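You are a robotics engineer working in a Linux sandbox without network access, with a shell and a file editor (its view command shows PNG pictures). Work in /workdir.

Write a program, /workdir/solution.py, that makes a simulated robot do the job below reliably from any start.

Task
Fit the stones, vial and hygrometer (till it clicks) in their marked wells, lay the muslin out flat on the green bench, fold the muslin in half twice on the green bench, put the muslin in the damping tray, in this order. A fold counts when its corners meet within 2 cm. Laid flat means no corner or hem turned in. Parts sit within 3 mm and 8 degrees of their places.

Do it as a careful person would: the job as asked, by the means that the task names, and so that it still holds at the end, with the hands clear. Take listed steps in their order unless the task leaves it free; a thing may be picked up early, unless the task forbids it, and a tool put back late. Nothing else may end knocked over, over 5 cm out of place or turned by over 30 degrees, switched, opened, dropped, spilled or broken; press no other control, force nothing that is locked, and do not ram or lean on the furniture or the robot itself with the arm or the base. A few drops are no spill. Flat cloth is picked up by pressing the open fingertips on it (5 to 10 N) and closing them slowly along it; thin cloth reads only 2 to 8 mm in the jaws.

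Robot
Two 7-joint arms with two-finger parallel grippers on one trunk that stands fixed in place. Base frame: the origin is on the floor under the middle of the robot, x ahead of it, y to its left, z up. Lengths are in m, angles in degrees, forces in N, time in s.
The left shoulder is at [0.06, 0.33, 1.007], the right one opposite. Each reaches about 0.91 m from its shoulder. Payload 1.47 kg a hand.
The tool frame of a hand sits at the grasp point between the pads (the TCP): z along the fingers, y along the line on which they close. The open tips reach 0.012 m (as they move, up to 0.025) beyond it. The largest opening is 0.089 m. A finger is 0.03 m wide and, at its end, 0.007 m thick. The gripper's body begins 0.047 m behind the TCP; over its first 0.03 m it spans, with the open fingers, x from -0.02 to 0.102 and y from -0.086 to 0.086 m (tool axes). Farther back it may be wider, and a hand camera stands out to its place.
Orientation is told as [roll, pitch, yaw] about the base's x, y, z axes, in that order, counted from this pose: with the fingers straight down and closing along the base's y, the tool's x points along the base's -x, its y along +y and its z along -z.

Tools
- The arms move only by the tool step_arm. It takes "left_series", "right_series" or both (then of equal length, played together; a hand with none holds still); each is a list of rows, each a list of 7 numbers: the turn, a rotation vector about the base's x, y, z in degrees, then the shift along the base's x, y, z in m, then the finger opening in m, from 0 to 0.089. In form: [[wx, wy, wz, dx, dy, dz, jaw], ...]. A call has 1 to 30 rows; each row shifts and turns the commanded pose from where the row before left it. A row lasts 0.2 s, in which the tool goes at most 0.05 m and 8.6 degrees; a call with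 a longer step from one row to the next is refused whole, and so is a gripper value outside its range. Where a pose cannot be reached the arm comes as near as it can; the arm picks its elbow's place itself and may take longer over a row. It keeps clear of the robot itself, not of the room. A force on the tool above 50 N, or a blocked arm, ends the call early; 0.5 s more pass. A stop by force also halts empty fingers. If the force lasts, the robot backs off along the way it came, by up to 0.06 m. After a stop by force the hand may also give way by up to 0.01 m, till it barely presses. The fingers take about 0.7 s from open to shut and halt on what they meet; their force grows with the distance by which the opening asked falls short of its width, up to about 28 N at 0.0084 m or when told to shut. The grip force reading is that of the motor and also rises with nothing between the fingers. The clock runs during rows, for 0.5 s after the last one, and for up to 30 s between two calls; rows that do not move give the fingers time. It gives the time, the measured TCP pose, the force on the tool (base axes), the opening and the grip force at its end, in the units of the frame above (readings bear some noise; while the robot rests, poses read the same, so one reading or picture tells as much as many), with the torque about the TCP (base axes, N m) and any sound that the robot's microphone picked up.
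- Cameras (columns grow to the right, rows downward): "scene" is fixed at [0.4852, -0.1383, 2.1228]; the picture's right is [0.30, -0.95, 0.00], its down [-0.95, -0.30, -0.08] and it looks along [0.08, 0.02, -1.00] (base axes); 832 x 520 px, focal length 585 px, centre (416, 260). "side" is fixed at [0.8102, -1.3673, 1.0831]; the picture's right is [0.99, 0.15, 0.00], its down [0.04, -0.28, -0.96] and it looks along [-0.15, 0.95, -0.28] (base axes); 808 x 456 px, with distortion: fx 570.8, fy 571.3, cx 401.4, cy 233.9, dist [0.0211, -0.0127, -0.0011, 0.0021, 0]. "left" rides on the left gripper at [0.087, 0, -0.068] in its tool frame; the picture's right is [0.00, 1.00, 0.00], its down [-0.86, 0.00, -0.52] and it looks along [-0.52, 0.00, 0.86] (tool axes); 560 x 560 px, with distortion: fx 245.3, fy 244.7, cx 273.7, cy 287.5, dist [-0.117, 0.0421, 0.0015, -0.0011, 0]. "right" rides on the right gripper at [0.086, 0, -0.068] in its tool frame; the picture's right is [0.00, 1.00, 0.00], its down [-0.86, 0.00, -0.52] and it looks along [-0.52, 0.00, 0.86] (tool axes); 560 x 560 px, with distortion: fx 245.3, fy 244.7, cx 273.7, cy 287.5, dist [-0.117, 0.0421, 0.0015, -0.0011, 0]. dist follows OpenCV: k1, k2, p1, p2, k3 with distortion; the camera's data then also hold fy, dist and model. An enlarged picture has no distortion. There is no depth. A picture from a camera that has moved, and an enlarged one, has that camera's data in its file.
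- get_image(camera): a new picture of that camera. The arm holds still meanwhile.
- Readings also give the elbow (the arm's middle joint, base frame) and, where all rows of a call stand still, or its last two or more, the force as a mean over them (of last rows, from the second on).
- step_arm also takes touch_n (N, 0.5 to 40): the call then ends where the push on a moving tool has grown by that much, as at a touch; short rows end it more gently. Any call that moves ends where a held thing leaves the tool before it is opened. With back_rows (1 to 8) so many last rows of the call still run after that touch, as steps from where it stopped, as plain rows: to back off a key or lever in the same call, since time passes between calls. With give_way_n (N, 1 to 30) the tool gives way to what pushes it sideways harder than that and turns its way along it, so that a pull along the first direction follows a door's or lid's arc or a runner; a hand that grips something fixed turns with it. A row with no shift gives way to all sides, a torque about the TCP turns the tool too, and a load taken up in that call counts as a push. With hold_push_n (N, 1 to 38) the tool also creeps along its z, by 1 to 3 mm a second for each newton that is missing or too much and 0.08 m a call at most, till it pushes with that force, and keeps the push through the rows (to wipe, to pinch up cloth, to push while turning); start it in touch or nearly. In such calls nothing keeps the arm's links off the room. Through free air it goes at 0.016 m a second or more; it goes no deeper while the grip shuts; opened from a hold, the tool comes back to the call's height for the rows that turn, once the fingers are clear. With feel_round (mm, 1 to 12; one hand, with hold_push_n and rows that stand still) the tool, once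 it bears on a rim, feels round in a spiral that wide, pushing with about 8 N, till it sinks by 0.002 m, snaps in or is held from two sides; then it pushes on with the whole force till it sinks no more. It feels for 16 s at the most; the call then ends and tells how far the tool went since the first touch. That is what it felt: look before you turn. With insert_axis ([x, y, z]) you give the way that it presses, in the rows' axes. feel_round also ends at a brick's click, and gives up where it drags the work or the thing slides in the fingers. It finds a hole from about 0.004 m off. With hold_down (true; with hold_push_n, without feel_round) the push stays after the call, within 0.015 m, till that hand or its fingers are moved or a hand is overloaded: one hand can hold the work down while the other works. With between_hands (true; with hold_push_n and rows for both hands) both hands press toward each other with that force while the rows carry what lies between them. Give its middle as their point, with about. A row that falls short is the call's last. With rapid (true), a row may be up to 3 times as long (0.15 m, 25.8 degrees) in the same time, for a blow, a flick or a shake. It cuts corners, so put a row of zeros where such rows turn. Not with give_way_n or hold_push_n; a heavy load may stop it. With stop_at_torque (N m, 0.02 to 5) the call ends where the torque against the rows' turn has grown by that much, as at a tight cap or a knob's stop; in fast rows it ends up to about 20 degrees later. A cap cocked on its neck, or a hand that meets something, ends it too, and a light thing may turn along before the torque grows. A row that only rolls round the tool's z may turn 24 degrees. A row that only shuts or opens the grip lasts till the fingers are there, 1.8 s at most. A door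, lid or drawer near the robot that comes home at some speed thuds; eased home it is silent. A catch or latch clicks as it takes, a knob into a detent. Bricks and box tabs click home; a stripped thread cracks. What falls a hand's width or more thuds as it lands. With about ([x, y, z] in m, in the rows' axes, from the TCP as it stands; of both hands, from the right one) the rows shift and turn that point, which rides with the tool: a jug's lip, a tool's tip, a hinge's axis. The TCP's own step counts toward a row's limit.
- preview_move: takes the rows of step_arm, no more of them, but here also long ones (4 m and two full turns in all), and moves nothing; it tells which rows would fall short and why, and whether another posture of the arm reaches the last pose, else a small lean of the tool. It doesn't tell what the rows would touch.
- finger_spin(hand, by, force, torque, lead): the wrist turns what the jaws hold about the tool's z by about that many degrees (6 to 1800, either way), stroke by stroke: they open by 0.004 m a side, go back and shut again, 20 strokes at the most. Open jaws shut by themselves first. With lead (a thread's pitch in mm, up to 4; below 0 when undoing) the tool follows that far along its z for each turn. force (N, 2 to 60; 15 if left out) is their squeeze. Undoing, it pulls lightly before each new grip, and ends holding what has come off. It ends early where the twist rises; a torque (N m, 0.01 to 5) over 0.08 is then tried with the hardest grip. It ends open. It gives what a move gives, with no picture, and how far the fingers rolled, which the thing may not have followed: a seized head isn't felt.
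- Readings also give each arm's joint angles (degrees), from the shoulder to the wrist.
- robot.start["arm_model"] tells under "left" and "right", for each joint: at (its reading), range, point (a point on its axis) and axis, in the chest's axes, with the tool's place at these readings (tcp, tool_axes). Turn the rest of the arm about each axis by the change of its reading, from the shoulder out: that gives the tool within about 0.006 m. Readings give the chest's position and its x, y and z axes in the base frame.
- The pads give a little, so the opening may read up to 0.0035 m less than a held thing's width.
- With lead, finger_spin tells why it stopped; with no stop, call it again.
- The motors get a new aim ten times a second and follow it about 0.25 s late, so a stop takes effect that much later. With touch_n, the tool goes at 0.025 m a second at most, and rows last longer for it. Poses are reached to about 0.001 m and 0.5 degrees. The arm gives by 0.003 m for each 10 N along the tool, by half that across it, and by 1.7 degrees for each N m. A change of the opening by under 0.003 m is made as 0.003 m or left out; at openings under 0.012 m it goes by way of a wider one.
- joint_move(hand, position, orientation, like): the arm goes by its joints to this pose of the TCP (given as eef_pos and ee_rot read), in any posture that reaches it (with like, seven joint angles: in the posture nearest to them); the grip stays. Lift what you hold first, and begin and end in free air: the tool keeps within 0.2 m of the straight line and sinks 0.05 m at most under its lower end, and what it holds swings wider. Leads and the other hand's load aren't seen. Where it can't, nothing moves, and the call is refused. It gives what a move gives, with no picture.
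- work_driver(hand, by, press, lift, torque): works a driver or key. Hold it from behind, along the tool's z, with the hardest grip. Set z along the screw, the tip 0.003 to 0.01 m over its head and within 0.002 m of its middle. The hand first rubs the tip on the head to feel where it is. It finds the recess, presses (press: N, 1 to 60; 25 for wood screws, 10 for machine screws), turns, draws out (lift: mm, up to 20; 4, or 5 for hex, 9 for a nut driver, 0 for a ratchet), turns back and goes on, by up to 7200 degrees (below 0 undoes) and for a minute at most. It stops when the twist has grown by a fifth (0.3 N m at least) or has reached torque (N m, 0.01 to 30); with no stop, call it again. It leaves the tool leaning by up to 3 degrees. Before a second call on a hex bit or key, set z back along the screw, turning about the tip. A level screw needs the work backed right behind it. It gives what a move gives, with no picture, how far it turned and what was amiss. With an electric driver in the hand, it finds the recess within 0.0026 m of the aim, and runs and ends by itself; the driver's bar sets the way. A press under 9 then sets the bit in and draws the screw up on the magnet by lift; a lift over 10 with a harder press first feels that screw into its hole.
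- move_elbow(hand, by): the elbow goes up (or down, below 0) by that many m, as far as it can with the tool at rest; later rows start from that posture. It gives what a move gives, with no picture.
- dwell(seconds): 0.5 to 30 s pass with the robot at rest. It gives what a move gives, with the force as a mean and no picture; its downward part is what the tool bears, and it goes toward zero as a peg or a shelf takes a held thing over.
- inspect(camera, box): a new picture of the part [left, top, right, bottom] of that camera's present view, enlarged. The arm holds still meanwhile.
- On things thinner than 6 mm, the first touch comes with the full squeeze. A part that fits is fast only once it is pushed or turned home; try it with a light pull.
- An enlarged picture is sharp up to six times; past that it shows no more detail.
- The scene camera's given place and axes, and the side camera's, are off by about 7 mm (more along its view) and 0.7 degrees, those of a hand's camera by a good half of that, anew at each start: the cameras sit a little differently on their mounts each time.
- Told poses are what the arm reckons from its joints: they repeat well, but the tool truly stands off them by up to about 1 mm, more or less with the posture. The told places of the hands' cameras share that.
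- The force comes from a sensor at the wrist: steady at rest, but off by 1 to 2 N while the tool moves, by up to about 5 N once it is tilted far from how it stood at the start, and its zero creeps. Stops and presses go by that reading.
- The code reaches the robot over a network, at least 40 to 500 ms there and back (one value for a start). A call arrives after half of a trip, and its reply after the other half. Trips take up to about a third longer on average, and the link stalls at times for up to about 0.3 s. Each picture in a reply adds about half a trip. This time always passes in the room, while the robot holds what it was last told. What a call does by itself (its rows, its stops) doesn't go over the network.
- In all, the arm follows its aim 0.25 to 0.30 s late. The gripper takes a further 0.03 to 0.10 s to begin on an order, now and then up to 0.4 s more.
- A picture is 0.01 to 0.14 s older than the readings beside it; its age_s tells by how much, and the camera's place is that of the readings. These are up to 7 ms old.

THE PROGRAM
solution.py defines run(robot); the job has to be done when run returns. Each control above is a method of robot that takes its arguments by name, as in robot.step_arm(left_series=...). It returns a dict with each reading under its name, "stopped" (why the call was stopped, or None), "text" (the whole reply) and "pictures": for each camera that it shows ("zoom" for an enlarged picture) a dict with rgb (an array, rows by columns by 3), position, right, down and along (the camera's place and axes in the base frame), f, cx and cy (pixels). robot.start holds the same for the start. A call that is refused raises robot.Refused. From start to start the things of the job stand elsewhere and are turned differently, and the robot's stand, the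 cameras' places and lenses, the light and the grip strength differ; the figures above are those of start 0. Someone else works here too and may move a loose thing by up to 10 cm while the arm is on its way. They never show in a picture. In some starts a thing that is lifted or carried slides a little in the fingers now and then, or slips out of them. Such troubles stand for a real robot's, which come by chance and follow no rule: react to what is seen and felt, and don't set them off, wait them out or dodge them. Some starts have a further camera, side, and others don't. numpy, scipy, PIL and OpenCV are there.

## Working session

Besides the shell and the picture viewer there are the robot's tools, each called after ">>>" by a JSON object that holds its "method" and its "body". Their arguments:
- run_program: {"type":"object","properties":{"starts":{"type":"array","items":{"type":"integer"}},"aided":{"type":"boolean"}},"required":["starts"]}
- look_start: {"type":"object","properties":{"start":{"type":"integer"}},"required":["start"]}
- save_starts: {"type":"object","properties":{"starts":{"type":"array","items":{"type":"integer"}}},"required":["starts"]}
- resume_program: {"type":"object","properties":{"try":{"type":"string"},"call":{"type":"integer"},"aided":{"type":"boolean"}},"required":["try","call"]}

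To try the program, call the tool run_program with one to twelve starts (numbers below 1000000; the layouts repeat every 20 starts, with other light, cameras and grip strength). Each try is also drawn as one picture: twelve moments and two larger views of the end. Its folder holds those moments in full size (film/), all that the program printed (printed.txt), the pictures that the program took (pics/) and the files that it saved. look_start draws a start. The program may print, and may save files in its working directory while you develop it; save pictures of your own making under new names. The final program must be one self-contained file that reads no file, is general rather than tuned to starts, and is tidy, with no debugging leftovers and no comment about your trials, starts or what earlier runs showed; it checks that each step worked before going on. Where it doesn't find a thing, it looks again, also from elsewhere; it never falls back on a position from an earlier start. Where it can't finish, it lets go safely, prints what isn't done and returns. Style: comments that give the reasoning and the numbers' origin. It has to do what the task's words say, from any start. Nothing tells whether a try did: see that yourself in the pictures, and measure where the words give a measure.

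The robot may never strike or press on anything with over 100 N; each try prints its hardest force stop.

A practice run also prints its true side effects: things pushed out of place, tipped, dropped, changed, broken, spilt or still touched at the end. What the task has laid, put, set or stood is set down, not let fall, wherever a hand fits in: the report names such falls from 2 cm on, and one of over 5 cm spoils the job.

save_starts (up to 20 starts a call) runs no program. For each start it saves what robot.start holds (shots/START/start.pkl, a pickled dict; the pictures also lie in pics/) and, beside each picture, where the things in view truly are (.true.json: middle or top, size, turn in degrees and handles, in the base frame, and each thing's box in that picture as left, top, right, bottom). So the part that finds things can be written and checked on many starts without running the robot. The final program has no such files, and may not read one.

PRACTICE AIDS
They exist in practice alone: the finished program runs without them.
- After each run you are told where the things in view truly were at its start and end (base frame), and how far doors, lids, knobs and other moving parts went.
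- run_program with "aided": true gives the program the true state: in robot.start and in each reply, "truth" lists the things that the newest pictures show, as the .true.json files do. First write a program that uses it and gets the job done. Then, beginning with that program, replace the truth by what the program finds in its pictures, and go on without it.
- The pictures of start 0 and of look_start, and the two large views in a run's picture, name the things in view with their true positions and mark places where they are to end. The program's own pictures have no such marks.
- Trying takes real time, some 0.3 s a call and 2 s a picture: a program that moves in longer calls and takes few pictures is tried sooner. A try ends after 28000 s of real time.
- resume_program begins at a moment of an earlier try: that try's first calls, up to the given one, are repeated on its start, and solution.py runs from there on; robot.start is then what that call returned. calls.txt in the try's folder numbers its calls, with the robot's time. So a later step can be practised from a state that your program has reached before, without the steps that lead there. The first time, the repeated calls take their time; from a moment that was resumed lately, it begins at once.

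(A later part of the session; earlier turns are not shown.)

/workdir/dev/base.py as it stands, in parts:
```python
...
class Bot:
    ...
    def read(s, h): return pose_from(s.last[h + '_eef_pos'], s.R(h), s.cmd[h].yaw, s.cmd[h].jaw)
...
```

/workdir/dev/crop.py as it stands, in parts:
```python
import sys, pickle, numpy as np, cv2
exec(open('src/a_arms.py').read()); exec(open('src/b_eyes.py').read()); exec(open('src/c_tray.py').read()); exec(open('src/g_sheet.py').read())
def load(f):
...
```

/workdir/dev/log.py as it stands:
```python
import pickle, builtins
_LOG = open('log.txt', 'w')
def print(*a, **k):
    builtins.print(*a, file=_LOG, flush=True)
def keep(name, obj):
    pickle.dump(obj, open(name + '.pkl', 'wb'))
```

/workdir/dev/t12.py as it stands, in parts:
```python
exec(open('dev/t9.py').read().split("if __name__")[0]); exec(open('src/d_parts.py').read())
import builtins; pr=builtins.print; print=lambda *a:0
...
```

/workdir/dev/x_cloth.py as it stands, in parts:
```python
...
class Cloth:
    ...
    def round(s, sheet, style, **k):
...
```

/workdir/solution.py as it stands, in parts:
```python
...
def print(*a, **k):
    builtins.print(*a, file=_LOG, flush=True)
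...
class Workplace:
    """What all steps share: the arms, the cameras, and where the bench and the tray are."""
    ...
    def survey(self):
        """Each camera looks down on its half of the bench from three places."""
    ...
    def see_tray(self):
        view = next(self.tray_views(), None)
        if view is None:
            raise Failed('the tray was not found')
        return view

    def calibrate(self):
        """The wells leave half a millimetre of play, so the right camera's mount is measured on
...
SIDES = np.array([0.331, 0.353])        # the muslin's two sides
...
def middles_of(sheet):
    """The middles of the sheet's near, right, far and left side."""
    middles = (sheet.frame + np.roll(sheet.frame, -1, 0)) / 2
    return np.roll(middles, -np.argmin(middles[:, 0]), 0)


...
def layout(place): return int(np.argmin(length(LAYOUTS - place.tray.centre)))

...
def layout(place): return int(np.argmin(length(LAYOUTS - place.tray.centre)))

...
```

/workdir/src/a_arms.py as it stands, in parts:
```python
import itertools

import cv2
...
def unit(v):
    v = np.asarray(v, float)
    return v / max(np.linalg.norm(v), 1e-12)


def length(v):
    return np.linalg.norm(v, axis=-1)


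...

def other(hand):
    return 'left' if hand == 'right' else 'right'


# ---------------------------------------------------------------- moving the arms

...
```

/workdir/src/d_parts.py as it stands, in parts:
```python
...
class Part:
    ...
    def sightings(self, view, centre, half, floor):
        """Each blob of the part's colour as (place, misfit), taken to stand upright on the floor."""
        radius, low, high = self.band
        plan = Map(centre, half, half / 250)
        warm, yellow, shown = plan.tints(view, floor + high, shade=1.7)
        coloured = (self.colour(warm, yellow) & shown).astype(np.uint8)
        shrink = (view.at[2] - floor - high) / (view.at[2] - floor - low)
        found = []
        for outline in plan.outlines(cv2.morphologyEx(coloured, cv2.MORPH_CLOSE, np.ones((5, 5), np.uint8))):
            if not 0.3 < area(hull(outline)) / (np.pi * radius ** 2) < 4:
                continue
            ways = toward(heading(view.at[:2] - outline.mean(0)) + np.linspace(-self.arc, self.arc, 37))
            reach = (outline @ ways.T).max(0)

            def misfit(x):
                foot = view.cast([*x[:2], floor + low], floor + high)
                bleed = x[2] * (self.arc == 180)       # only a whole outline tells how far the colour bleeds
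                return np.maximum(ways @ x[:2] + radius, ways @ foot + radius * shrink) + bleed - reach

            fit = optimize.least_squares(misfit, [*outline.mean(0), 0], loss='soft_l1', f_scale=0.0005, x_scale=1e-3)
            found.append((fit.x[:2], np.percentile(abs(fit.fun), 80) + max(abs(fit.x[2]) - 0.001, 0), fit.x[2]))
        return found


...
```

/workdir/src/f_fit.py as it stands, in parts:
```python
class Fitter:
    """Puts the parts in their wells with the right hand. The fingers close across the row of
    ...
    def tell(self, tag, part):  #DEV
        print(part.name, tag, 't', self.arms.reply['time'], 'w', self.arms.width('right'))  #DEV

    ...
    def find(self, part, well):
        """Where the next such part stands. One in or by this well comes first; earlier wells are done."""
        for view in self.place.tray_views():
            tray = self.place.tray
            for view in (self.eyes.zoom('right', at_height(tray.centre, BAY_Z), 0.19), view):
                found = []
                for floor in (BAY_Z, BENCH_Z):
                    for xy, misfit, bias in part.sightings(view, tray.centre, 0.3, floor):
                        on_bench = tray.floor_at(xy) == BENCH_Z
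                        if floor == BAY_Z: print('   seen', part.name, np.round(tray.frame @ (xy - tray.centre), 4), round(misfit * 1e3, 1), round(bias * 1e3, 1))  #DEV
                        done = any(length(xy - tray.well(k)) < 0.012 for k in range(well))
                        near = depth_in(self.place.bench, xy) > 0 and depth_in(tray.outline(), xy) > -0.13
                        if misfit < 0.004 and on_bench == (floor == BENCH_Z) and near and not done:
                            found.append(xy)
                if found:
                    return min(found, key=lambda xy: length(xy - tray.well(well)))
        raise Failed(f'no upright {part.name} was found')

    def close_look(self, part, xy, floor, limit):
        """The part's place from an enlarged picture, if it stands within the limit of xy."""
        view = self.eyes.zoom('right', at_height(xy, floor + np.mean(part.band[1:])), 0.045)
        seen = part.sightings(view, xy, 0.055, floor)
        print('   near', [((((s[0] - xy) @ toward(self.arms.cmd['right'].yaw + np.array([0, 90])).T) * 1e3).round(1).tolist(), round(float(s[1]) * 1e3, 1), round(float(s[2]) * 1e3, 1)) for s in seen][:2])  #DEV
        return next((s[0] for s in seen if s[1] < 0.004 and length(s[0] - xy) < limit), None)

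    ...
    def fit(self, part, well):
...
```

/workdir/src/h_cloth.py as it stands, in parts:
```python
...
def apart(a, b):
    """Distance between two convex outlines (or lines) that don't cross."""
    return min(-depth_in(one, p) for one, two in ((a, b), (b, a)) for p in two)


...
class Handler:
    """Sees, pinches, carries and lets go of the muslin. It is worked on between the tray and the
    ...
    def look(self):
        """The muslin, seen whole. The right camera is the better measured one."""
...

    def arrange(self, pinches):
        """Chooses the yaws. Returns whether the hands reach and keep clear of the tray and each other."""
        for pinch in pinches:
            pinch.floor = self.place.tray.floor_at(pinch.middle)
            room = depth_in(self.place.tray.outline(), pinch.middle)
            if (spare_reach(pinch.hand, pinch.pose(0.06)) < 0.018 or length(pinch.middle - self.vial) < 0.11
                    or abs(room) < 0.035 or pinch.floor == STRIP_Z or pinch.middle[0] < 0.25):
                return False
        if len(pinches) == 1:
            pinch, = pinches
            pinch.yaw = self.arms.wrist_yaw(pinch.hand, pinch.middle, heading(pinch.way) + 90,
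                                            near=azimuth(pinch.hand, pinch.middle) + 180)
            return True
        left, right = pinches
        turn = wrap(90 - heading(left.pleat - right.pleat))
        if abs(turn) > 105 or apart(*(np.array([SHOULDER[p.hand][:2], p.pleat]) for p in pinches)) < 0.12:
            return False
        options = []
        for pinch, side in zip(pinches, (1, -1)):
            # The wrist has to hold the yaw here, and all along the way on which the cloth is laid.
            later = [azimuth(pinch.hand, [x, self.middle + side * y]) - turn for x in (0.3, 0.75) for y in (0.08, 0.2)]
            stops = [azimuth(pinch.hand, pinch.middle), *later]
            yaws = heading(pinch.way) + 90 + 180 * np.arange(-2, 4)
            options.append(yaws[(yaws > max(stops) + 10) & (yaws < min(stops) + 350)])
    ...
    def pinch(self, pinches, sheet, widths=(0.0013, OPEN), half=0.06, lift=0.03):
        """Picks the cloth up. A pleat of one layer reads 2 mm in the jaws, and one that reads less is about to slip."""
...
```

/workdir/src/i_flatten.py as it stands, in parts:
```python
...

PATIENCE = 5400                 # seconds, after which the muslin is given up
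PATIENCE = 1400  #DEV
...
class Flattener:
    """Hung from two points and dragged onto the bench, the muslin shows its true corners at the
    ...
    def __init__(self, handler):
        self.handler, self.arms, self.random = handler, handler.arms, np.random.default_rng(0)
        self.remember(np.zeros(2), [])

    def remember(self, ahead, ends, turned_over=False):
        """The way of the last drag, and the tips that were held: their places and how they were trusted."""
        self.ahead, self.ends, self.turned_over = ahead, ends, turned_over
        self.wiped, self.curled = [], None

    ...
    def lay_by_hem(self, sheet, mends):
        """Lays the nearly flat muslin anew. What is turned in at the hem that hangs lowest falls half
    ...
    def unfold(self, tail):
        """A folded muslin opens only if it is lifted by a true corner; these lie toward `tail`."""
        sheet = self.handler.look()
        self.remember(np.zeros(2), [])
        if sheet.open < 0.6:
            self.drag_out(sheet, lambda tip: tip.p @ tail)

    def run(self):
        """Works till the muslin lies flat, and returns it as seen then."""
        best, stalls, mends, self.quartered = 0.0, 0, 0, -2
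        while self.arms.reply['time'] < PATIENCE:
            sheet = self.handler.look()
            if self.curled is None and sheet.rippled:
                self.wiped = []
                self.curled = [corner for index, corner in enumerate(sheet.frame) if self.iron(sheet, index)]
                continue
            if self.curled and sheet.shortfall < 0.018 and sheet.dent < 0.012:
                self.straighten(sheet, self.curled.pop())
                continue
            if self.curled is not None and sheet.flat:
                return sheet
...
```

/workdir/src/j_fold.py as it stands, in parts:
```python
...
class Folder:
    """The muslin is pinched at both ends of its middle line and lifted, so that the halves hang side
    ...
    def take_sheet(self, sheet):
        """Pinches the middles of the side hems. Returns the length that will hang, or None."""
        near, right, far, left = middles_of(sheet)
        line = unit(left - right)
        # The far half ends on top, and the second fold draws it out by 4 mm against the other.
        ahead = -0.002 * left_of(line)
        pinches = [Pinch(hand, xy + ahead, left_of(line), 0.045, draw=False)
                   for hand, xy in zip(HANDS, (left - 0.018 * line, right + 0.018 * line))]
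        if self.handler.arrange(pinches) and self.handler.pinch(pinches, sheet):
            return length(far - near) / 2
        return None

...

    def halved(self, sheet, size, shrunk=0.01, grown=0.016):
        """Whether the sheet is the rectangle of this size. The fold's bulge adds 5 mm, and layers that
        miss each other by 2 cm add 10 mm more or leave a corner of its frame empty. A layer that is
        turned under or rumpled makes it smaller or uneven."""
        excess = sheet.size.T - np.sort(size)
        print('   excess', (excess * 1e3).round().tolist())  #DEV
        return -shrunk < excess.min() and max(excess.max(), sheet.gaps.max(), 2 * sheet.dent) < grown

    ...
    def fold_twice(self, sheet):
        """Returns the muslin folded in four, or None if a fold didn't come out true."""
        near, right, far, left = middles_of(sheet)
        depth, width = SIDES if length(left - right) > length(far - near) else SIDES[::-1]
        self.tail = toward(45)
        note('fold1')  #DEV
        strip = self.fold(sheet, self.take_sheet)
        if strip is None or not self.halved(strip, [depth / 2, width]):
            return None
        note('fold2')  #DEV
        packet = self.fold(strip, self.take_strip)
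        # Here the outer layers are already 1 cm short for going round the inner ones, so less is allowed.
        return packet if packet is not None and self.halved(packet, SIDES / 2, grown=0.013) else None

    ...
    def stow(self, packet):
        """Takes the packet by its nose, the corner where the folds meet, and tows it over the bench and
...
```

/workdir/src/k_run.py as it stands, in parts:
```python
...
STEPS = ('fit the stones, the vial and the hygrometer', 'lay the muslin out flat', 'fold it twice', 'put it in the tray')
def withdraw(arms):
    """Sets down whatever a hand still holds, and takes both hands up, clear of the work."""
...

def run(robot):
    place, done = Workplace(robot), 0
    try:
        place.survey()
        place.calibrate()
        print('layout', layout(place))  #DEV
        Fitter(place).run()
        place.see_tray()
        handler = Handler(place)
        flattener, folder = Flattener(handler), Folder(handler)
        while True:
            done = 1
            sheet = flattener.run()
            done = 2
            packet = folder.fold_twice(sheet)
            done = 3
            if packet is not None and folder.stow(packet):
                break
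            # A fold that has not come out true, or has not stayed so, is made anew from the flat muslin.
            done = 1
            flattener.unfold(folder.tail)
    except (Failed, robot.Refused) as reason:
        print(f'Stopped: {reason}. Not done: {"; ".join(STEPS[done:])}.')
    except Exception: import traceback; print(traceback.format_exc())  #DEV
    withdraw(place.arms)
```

```bash
cd /workdir; cp -r src src_bak8; grep -a -B8 "^LOOK 12 fold2" runs/055_start365/log.txt | grep -aE "widths|STOP" | cut -c1-120; python - <<'EOF'
def sub(path, old, new):
    s = open(path).read(); assert s.count(old) == 1, (path, old[:60], s.count(old)); open(path, 'w').write(s.replace(old, new))
j, h, i, k = 'src/j_fold.py', 'src/h_cloth.py', 'src/i_flatten.py', 'src/k_run.py'
sub(j, '''        """Pinches the middles of the side hems. Returns the length that will hang, or None."""
        near, right, far, left = middles_of(sheet)
        line = unit(left - right)
        # The far half ends on top, and the second fold draws it out by 4 mm against the other.
''', '''        """Pinches the ends of the long middle line. That gives the narrower strip, across which the
        second fold's ridge reaches. Returns the length that will hang, or None."""
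        near, right, far, left = middles_of(sheet)
        if length(far - near) > length(left - right):
            left, right = far, near
        line = unit(left - right)
        # The half that ends on top is made 4 mm shorter, for the second fold draws it out that far.
''')
sub(j, '''        if self.handler.arrange(pinches) and self.handler.pinch(pinches, sheet):
            return length(far - near) / 2
''', '''        if self.handler.arrange(pinches, passing=0.06) and self.handler.pinch(pinches, sheet):
            return SIDES[0] / 2
''')
sub(j, '''        near, right, far, left = middles_of(sheet)
        depth, width = SIDES if length(left - right) > length(far - near) else SIDES[::-1]
''', '')
sub(j, "[depth / 2, width]", "SIDES / [2, 1]")
sub(j, "shrunk=0.01, grown=0.016):", "shrunk=0.01, uneven=0.013):")
sub(j, "excess = sheet.size.T - np.sort(size)", "excess = sheet.size.T - size")
sub(j, "max(excess.max(), sheet.gaps.max(), 2 * sheet.dent) < grown", "max(excess.max() - 0.003, sheet.gaps.max(), 2 * sheet.dent) < uneven")
sub(j, "SIDES / 2, grown=0.013)", "SIDES / 2, uneven=0.01)")
sub(j, "# Here the outer layers are already 1 cm short for going round the inner ones, so less is allowed.", "# The outer layers are 8 mm short for going round the inner ones, so less is allowed here.")
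sub(h, '''    def arrange(self, pinches):
        """Chooses the yaws. Returns whether the hands reach and keep clear of the tray and each other."""
''', '''    def arrange(self, pinches, passing=0.12):
        """Chooses the yaws. Returns whether the hands reach and keep clear of the tray and each other.
        Seen from above, the two arms' lines have to stay `passing` apart."""
''')
sub(h, "for p in pinches)) < 0.12:", "for p in pinches)) < passing:")
sub(i, '''        """A folded muslin opens only if it is lifted by a true corner; these lie toward `tail`."""
        sheet = self.handler.look()
        self.remember(np.zeros(2), [])
        if sheet.open < 0.6:
''', '''        """A folded muslin opens only if it is lifted by a true corner; these lie toward `tail`.
        One that is still open is laid anew, which brings it back into easy reach."""
        sheet = self.handler.look()
        self.remember(np.zeros(2), [])
        if sheet.open < 0.8 or not self.lay_by_hem(sheet, mends=0):
''')
sub(i, "        self.remember(np.zeros(2), [])\n\n    def remember", "        self.quartered = 0\n        self.remember(np.zeros(2), [])\n\n    def remember")
sub(i, "PATIENCE = 5400                 #", "PATIENCE = 4800                 #")
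sub('src/d_parts.py', "max(abs(fit.x[2]) - 0.001, 0), fit.x[2]))", "max(abs(fit.x[2]) - 0.001, 0)))")
f = 'src/f_fit.py'
sub(f, "for xy, misfit, bias in", "for xy, misfit in")
sub(f, ", round(misfit * 1e3, 1), round(bias * 1e3, 1))", ", round(misfit * 1e3, 1))")
sub(f, ", round(float(s[1]) * 1e3, 1), round(float(s[2]) * 1e3, 1))", ", round(float(s[1]) * 1e3, 1))")
sub(f, "next((s[0] for s in seen if s[1] < 0.004 and length(s[0] - xy) < limit), None)", "next((at for at, misfit in seen if misfit < 0.004 and length(at - xy) < limit), None)")
sub('src/a_arms.py', '''def other(hand):
    return 'left' if hand == 'right' else 'right'


''', '')
sub('src/a_arms.py', "import itertools\n", '''"""Fits the stones, the vial and the hygrometer in their wells, lays the muslin out flat, folds it
twice and puts it in the damping tray.

Everything is found with the two hand cameras. Each step is checked by sight or touch, and is done
again if it has not worked. Lengths are in m, angles in degrees and forces in N, all in the base frame.
"""
import itertools
''')
s = open(k).read()
a = s.index("def run(robot):")
s = s[:a] + '''def tell(arms, news, sheet=None):
    size = '' if sheet is None else ' ({:.0f} x {:.0f} mm)'.format(*1000 * sheet.size.mean(1))
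    print(f"{arms.reply['time']:5.0f} s: {news}{size}")


def run(robot):
    place, done = Workplace(robot), 0
    arms = place.arms
    try:
        place.survey()
        place.calibrate()
        print('layout', layout(place))  #DEV
        Fitter(place).run()
        tell(arms, 'the parts sit in their wells')
        done = 1
        place.see_tray()
        handler = Handler(place)
        flattener, folder = Flattener(handler), Folder(handler)
        while True:
            tell(arms, 'the muslin lies flat', sheet := flattener.run())
            done = 2
            packet = folder.fold_twice(sheet)
            if packet is not None:
                tell(arms, 'it is folded twice', packet)
                done = 3
                if folder.stow(packet):
                    tell(arms, 'it lies in the tray')
                    break
            tell(arms, 'a fold is not true, so the muslin is laid out again')
            done = 1
            flattener.unfold(folder.tail)
    except Exception as reason:
        # Whatever has gone wrong, the hands still have to let go and come clear.
        print(f'Stopped: {reason}. Not done: {"; ".join(STEPS[done:])}.')
        import traceback; print(traceback.format_exc())  #DEV
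    withdraw(arms)
'''
s = s.replace("            tell(arms, 'the muslin lies flat', sheet := flattener.run())\n", "            sheet = flattener.run()\n            tell(arms, 'the muslin lies flat', sheet)\n")
open(k, 'w').write(s)
EOF
cat > final.sh <<'EOF'
#!/bin/sh
cat src/[a-k]_*.py | grep -v '#DEV$' | python -c "
import sys,re
s=sys.stdin.read()
s=re.sub(r'\n\n\n+(?=    )','\n\n',s); s=re.sub(r'\n{4,}','\n\n\n',s)
sys.stdout.write(s)" > solution.py; python -m py_compile solution.py
EOF
chmod +x final.sh; ./final.sh; wc -l solution.py; python -m pyflakes solution.py 2>&1 | head; python - <<'EOF'
import ast, builtins, re
src = open('/workdir/solution.py').read(); tree = ast.parse(src)
defined = set(dir(builtins))
for n in ast.walk(tree):
    if isinstance(n, (ast.FunctionDef, ast.ClassDef)): defined.add(n.name)
    elif isinstance(n, ast.Name) and isinstance(n.ctx, ast.Store): defined.add(n.id)
    elif isinstance(n, ast.arg): defined.add(n.arg)
    elif isinstance(n, ast.alias): defined.add(n.asname or n.name)
    elif isinstance(n, ast.ExceptHandler): defined.add(n.name)
print('undefined', {n.id for n in ast.walk(tree) if isinstance(n, ast.Name) and n.id not in defined})
for n in ast.walk(tree):
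    if isinstance(n, (ast.FunctionDef, ast.ClassDef)) and len(re.findall(r'\b%s\b' % n.name, src)) < 2: print('unused', n.name)
    if isinstance(n, ast.FunctionDef):
        st = {m.id for m in ast.walk(n) if isinstance(m, ast.Name) and isinstance(m.ctx, ast.Store)} | {a.arg for a in n.args.args}
        ld = {m.id for m in ast.walk(n) if isinstance(m, ast.Name) and isinstance(m.ctx, ast.Load)}
        if st - ld - {'_', 'self'}: print('unused in', n.name, st - ld - {'_', 'self'})
for name in set(re.findall(r'self\.(\w+)', src)) | set(re.findall(r'\b[A-Z_]{4,}\b', src)):
    if len(re.findall(r'\b%s\b' % name, src)) < 2: print('once', name)
print('longest', max(map(len, src.split('\n'))), sum(len(l) > 125 for l in src.split('\n')))
EOF
grep -nE "print\(|open\(|DEV|truth|imwrite" solution.py
```

```text
   widths [0.0021, 0.0021] [[0.585, 0.25], [0.582, -0.064]] [269, 269]
   widths [0.0016] [[0.434, 0.095]] [181]
1736 solution.py
python3.13: No module named pyflakes
undefined set()
once TM_CCORR
once INTER_LINEAR
once TERM_CRITERIA_COUNT
once CHAIN_APPROX_NONE
once BORDER_CONSTANT
once RETR_EXTERNAL
once MORPH_CLOSE
once WATER
once METER
longest 129 3
1009:def footprint(xy, yaw):
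1119:            return min(apart(footprint(left.pleat, yaws[0]), footprint(right.pleat, yaws[1])), 0.1)
1704:    print(f"{arms.reply['time']:5.0f} s: {news}{size}")
1735:        print(f'Stopped: {reason}. Not done: {"; ".join(STEPS[done:])}.')
```

```bash
cd /workdir; cat final.sh build.sh; wc -l src/*; ls dev; ls runs | tail -15
```

```text
#!/bin/sh
cat src/[a-k]_*.py | grep -v '#DEV$' | python -c "
import sys,re
s=sys.stdin.read()
s=re.sub(r'\n\n\n+(?=    )','\n\n',s); s=re.sub(r'\n{4,}','\n\n\n',s)
sys.stdout.write(s)" > solution.py; python -m py_compile solution.py
#!/bin/sh
cat dev/log.py src/[a-k]_*.py dev/report.py > solution.py; python -m py_compile solution.py
  243 src/a_arms.py
  181 src/b_eyes.py
  139 src/c_tray.py
   43 src/d_parts.py
  100 src/e_bench.py
  168 src/f_fit.py
  123 src/g_sheet.py
  238 src/h_cloth.py
  312 src/i_flatten.py
  191 src/j_fold.py
   53 src/k_run.py
 1791 total
base.py
callno.py
cam.py
cloth1.py
corn.py
crop.py
curl.py
land.py
last.sh
layers.py
lg.sh
lg2.sh
log.py
mock.py
mont.py
pairs.py
parts.py
pinches.py
pk.py
pks.py
report.py
rows.py
run.py
run2.py
seq.py
sh.py
source.py
stack.py
t1.py
t10.py
t11.py
t12.py
t13.py
t14.py
t15.py
t16.py
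t17.py
t18.py
t19.py
t2.py
t20.py
t21.py
t22.py
t3.py
t4.py
t5.py
t6.py
t7.py
t8.py
t9.py
tucks.py
vw.sh
x1.py
x2.py
x3.py
x4.py
x5.py
x6.py
x7.py
x_cloth.py
x_common.py
y1.py
y2.py
y3.py
y4.py
y5.py
y6.py
y_common.py
z1.py
z2.py
z3.py
z4.py
z5.py
z6.py
z6h.py
z7.py
z8.py
z9.py
zz.py
053_start361
054_start361
055_start364
055_start365
055_start366
055_start367
055_start368
055_start369
055_start370
055_start371
055_start372
055_start373
055_start374
055_start375
056_start364
```

```bash
cd /workdir; cat src/j_fold* src/k_run*
```

```text
# ---------------------------------------------------------------- folding the muslin

TWO_LAYERS = (0.00225, 0.0055)  # the jaws' reading on a pleat of two layers; a crumpled one reads more


class Folder:
    """The muslin is pinched at both ends of its middle line and lifted, so that the halves hang side
    by side with their corners together, and is then laid down doubled. No corner is touched."""

    def __init__(self, handler):
        self.handler, self.arms, self.place = handler, handler.arms, handler.place
        self.tail = toward(45)          # the side on which the true corners lie

    def drape(self, turn, end, ahead, way, over):
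        """Lifts the held cloth to the height `over`, turns it and takes it along `ahead` to `end`.
        The way's stations are (distance from the end, height, backward lean of the fingers)."""
        held = {p.hand: self.arms.cmd[p.hand].but(lean=p.lean) for p in self.handler.holding}
        middle, start = np.mean([pose.xy for pose in held.values()], 0), end - way[0][0] * ahead

        def station(xy, z, angle=turn, lean=0):
            rotation = toward(np.array([angle, angle + 90]))
            return {hand: Pose([*(xy + (pose.xy - middle) @ rotation), z], pose.yaw + angle, pose.lean @ rotation - lean * ahead)
                    for hand, pose in held.items()}

        parts = np.linspace(0, 1, 2 + int(abs(turn) / 15))
        aloft = [station(middle + part * (start - middle), over, part * turn) for part in parts]
        return (self.handler.carry(aloft + [station(start, way[0][1])], step=0.03, turn=6, rest=4)
                and self.handler.carry([station(end - back * ahead, z, lean=lean) for back, z, lean in way[1:]], step=0.025))

    def lay_doubled(self, hanging):
        """Lays the hanging halves down toward the robot. Their hems meet the bench on a slope of 1 in 5,
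        so that they trail and no corner buckles under. At the end the fingers lean back by 25 degrees,
        for the fold to fall onto its side. Returns the folded sheet as seen then, or None."""
        handler, cmd, touch = self.handler, self.arms.cmd, BENCH_Z + hanging
        end, ahead = np.array([handler.near + 0.12, handler.middle]), np.array([-1.0, 0])
        way = [(0.31, touch + 0.01, 0), (0.15, touch - 0.02, 0), (0.035, BENCH_Z + 0.05, 25), (0, BENCH_Z + 0.034, 25)]
        if not self.drape(wrap(90 - heading(cmd['left'].xy - cmd['right'].xy)), end, ahead, way, touch + 0.045):
            return None
        for pinch in handler.holding:
            # The finger that lies on the fold is the one to move.
            pinch.draw, pinch.way = True, pinch.way * np.sign(pinch.way_now(cmd[pinch.hand]) @ ahead)
        handler.let_go()
        handler.expected = end - hanging / 2 * ahead
        return handler.look()

    def take_sheet(self, sheet):
        """Pinches the ends of the long middle line. That gives the narrower strip, across which the
        second fold's ridge reaches. Returns the length that will hang, or None."""
        near, right, far, left = middles_of(sheet)
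        if length(far - near) > length(left - right):
            left, right = far, near
        line = unit(left - right)
        # The half that ends on top is made 4 mm shorter, for the second fold draws it out that far.
        ahead = -0.002 * left_of(line)
        pinches = [Pinch(hand, xy + ahead, left_of(line), 0.045, draw=False)
                   for hand, xy in zip(HANDS, (left - 0.018 * line, right + 0.018 * line))]
        if self.handler.arrange(pinches, passing=0.06) and self.handler.pinch(pinches, sheet):
            return SIDES[0] / 2
        return None

    def take_strip(self, strip):
        """On two loose layers the fingers may slide the top one alone. So the right hand pinches them
        by the fold and draws them 35 mm along, which raises a ridge in both. The left fingers keep that
        ridge upright between them, 10 mm over the flat cloth, and then close on its open end.
        The hands lean apart, to make room for the right one's camera."""
        handler, arms = self.handler, self.arms
        near, right, far, left = middles_of(strip)
        line = unit(far - near)
        # The left half ends below, where it takes the outside of the bend, so it is given 2.5 mm more.
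        aside, draw = -0.0025 * left_of(line), -0.035 * line
        first = Pinch('right', near + 0.019 * line + aside, left_of(line), 0.045, draw=False, lean=20 * line)
        second = Pinch('left', far - 0.028 * line + aside, left_of(line), 0.06, draw=False, lean=-15 * line)
        planned = first.middle.copy()
        if not (handler.arrange([first]) and handler.arrange([second])):
            return None
        first.yaw = second.yaw = 180 + heading(line)
        watch = Watch(handler, strip)  #DEV
        if not handler.pinch([first], strip, (0.0017, TWO_LAYERS[1]), half=0.12, lift=0.018):
            return None
        second.middle += first.middle - planned
        if handler.land([second], None, press=False):
            watch('placed', second)  #DEV
            second.middle += draw
            drawn = {'left': second.pose(0.014).but(jaw=0.028), 'right': arms.cmd['right'].but(xy=arms.cmd['right'].xy + draw)}
            stopped = arms.go(drawn, step=0.007)
            watch('drawn', second)  #DEV
            if not stopped and handler.shut([second], TWO_LAYERS, lift=0.015):
                watch('shut', second)  #DEV
                return length(left - right) / 2
        handler.let_go(smooth=True)
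        return None

    def halved(self, sheet, size, shrunk=0.01, uneven=0.013):
        """Whether the sheet is the rectangle of this size. The fold's bulge adds 5 mm, and layers that
        miss each other by 2 cm add 10 mm more or leave a corner of its frame empty. A layer that is
        turned under or rumpled makes it smaller or uneven."""
        excess = sheet.size.T - size
        print('   excess', (excess * 1e3).round().tolist())  #DEV
        return -shrunk < excess.min() and max(excess.max() - 0.003, sheet.gaps.max(), 2 * sheet.dent) < uneven

    def fold(self, sheet, take):
        """Returns the folded sheet, or None. A missed pinch is tried again while the sheet keeps its shape."""
        size = sheet.size
        for _ in range(4):
            hanging = take(sheet)
            if hanging:
                return self.lay_doubled(hanging)
            sheet = self.handler.look()
            if abs(sheet.size - size).max() > 0.012 or sheet.gaps.max() > 0.016:
                break
        return None

    def fold_twice(self, sheet):
        """Returns the muslin folded in four, or None if a fold didn't come out true."""
        self.tail = toward(45)
        note('fold1')  #DEV
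        strip = self.fold(sheet, self.take_sheet)
        if strip is None or not self.halved(strip, SIDES / [2, 1]):
            return None
        note('fold2')  #DEV
        packet = self.fold(strip, self.take_strip)
        # The outer layers are 8 mm short for going round the inner ones, so less is allowed here.
        return packet if packet is not None and self.halved(packet, SIDES / 2, uneven=0.01) else None

    def way_to_bay(self, start, back):
        """Places for the hand, in along the bay's diagonal that comes from the far left, and the way
        in which the packet trails at each. It follows like a trailer 0.17 m long. Of many curves the
        one is taken that brings it in straightest, never pushes it and keeps it off the vial."""
        tray = self.place.tray
        bay, vial = tray.xy(BAY_MIDDLE), tray.well(3)
        ahead = max(SQUARE @ tray.frame / 2 ** 0.5, key=lambda diagonal: diagonal @ toward(-120))

        def curve(run_up, *asides):
            # The packet's middle trails the pinch by 0.08 m, and its corners lie 0.12 m from there.
            posts = [start, *(bay + np.c_[[-run_up, -0.1, 0.02, 0.08], [*asides, 0]] @ [ahead, left_of(ahead)])]
            places = np.vstack([np.linspace(a, b, 11)[1:] for a, b in zip(posts, posts[1:])])
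            moves, backs = np.diff(places, axis=0, prepend=[start]), [back]
            for move in moves:
                backs.append(unit(0.17 * backs[-1] - move))
            pushed = np.max(np.sum(moves * backs[:-1], 1) / length(moves))
            backs = np.array(backs[1:])
            to_vial = vial - places - 0.07 * backs
            clear = np.min(abs(np.sum(to_vial * backs, 1)) + abs(cross(to_vial, backs))) - 0.122 - 0.02
            inside = min(0.68 - length(places - SHOULDER['right'][:2]).max(), depth_in(self.place.bench, posts[1]) - 0.08)
            # Turning is best done on the bench, before the packet bears on the rim.
            swerve = abs(cross(backs[20:], backs[19:-1])).sum()
            cost = (abs(cross(backs[-1], ahead)) + 0.2 * swerve + 0.2 * length(moves).sum()
                    + 2 * max(pushed - 0.1, 0) - 30 * min(clear, 0) - 10 * min(inside, 0))
            return cost, places, backs

        wide = np.linspace(-0.12, 0.12, 9)
        curves = itertools.starmap(curve, itertools.product((0.37, 0.3, 0.22), wide, wide * 2 / 3, wide[2:7] / 3))
        return min(curves, key=lambda found: found[0])[1:]

    def stow(self, packet):
        """Takes the packet by its nose, the corner where the folds meet, and tows it over the bench and
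        the rim into the bay. If it hung free, its layers would fan out."""
        handler, arms = self.handler, self.arms
        self.place.see_tray()
        for _ in range(3):
            nose, _, tail, _ = np.roll(packet.frame, -np.argmin(packet.frame.sum(1)), 0)
            back = unit(tail - nose)
            # The outer finger lands on the bench, 3 mm lower than the inner one, and so gathers all layers.
            pinch = Pinch('right', nose + 0.02 * back, back, 0.05, lean=4 * back)
            if not handler.arrange([pinch]):
                return False
            pinch.yaw = heading(back) + 90
            if handler.pinch([pinch], packet, (TWO_LAYERS[0], OPEN)):
                break
            packet = handler.look()
        else:
            return False
        pose = arms.cmd['right']
        places, backs = self.way_to_bay(pose.xy, back)
        # The fingertips go 0.06 m over the bench, and sink once the nose has crossed the rim.
        heights = BENCH_Z + tip_length(0) + np.interp(length(places - places[-1]), [0, 0.05, 0.18], [0.022, 0.04, 0.06])
        stations = [{'right': Pose([*xy, z], pose.yaw + wrap(heading(trail) - heading(back)))}
                    for xy, z, trail in zip(places, heights, backs)]
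        if not handler.carry([{'right': pose.but(z=heights[0])}] + stations, step=0.016):
            return False
        pinch.floor, self.tail = BAY_Z, backs[-1]
        handler.let_go(smooth=True)
        note('tray')  #DEV
        self.place.see_tray()
        handler.expected = self.place.tray.xy(BAY_MIDDLE)
        packet = handler.look()
        bay = self.place.tray.xy(BAY_MIDDLE + BAY_HALF * SQUARE)
        print('   inside', round(min(depth_in(bay, p) for p in packet.outline), 3))  #DEV
        return min(depth_in(bay, p) for p in packet.outline) > -0.012 and self.halved(packet, SIDES / 2, shrunk=0.02)


# ---------------------------------------------------------------- the job

STEPS = ('fit the stones, the vial and the hygrometer', 'lay the muslin out flat', 'fold it twice', 'put it in the tray')


def withdraw(arms):
    """Sets down whatever a hand still holds, and takes both hands up, clear of the work."""
    for hand in HANDS:
        if arms.width(hand) > arms.cmd[hand].jaw + 0.001:
            arms.touch_down(hand, BENCH_Z + tip_length(0), step=0.01)
            arms.go({hand: arms.cmd[hand].but(jaw=min(arms.width(hand) + 0.02, OPEN))}, rest=2)
    arms.go({hand: leaned(hand, pose.but(z=max(pose.z, 0.95))) for hand, pose in arms.cmd.items()})


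def tell(arms, news, sheet=None):
    size = '' if sheet is None else ' ({:.0f} x {:.0f} mm)'.format(*1000 * sheet.size.mean(1))
    print(f"{arms.reply['time']:5.0f} s: {news}{size}")


def run(robot):
    place, done = Workplace(robot), 0
    arms = place.arms
    try:
        place.survey()
        place.calibrate()
        print('layout', layout(place))  #DEV
        Fitter(place).run()
        tell(arms, 'the parts sit in their wells')
        done = 1
        place.see_tray()
        handler = Handler(place)
        flattener, folder = Flattener(handler), Folder(handler)
        while True:
            sheet = flattener.run()
            tell(arms, 'the muslin lies flat', sheet)
            done = 2
            packet = folder.fold_twice(sheet)
            if packet is not None:
                tell(arms, 'it is folded twice', packet)
                done = 3
                if folder.stow(packet):
                    tell(arms, 'it lies in the tray')
                    break
            tell(arms, 'a fold is not true, so the muslin is laid out again')
            done = 1
            flattener.unfold(folder.tail)
    except Exception as reason:
        # Whatever has gone wrong, the hands still have to let go and come clear.
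        print(f'Stopped: {reason}. Not done: {"; ".join(STEPS[done:])}.')
        import traceback; print(traceback.format_exc())  #DEV
    withdraw(arms)
```

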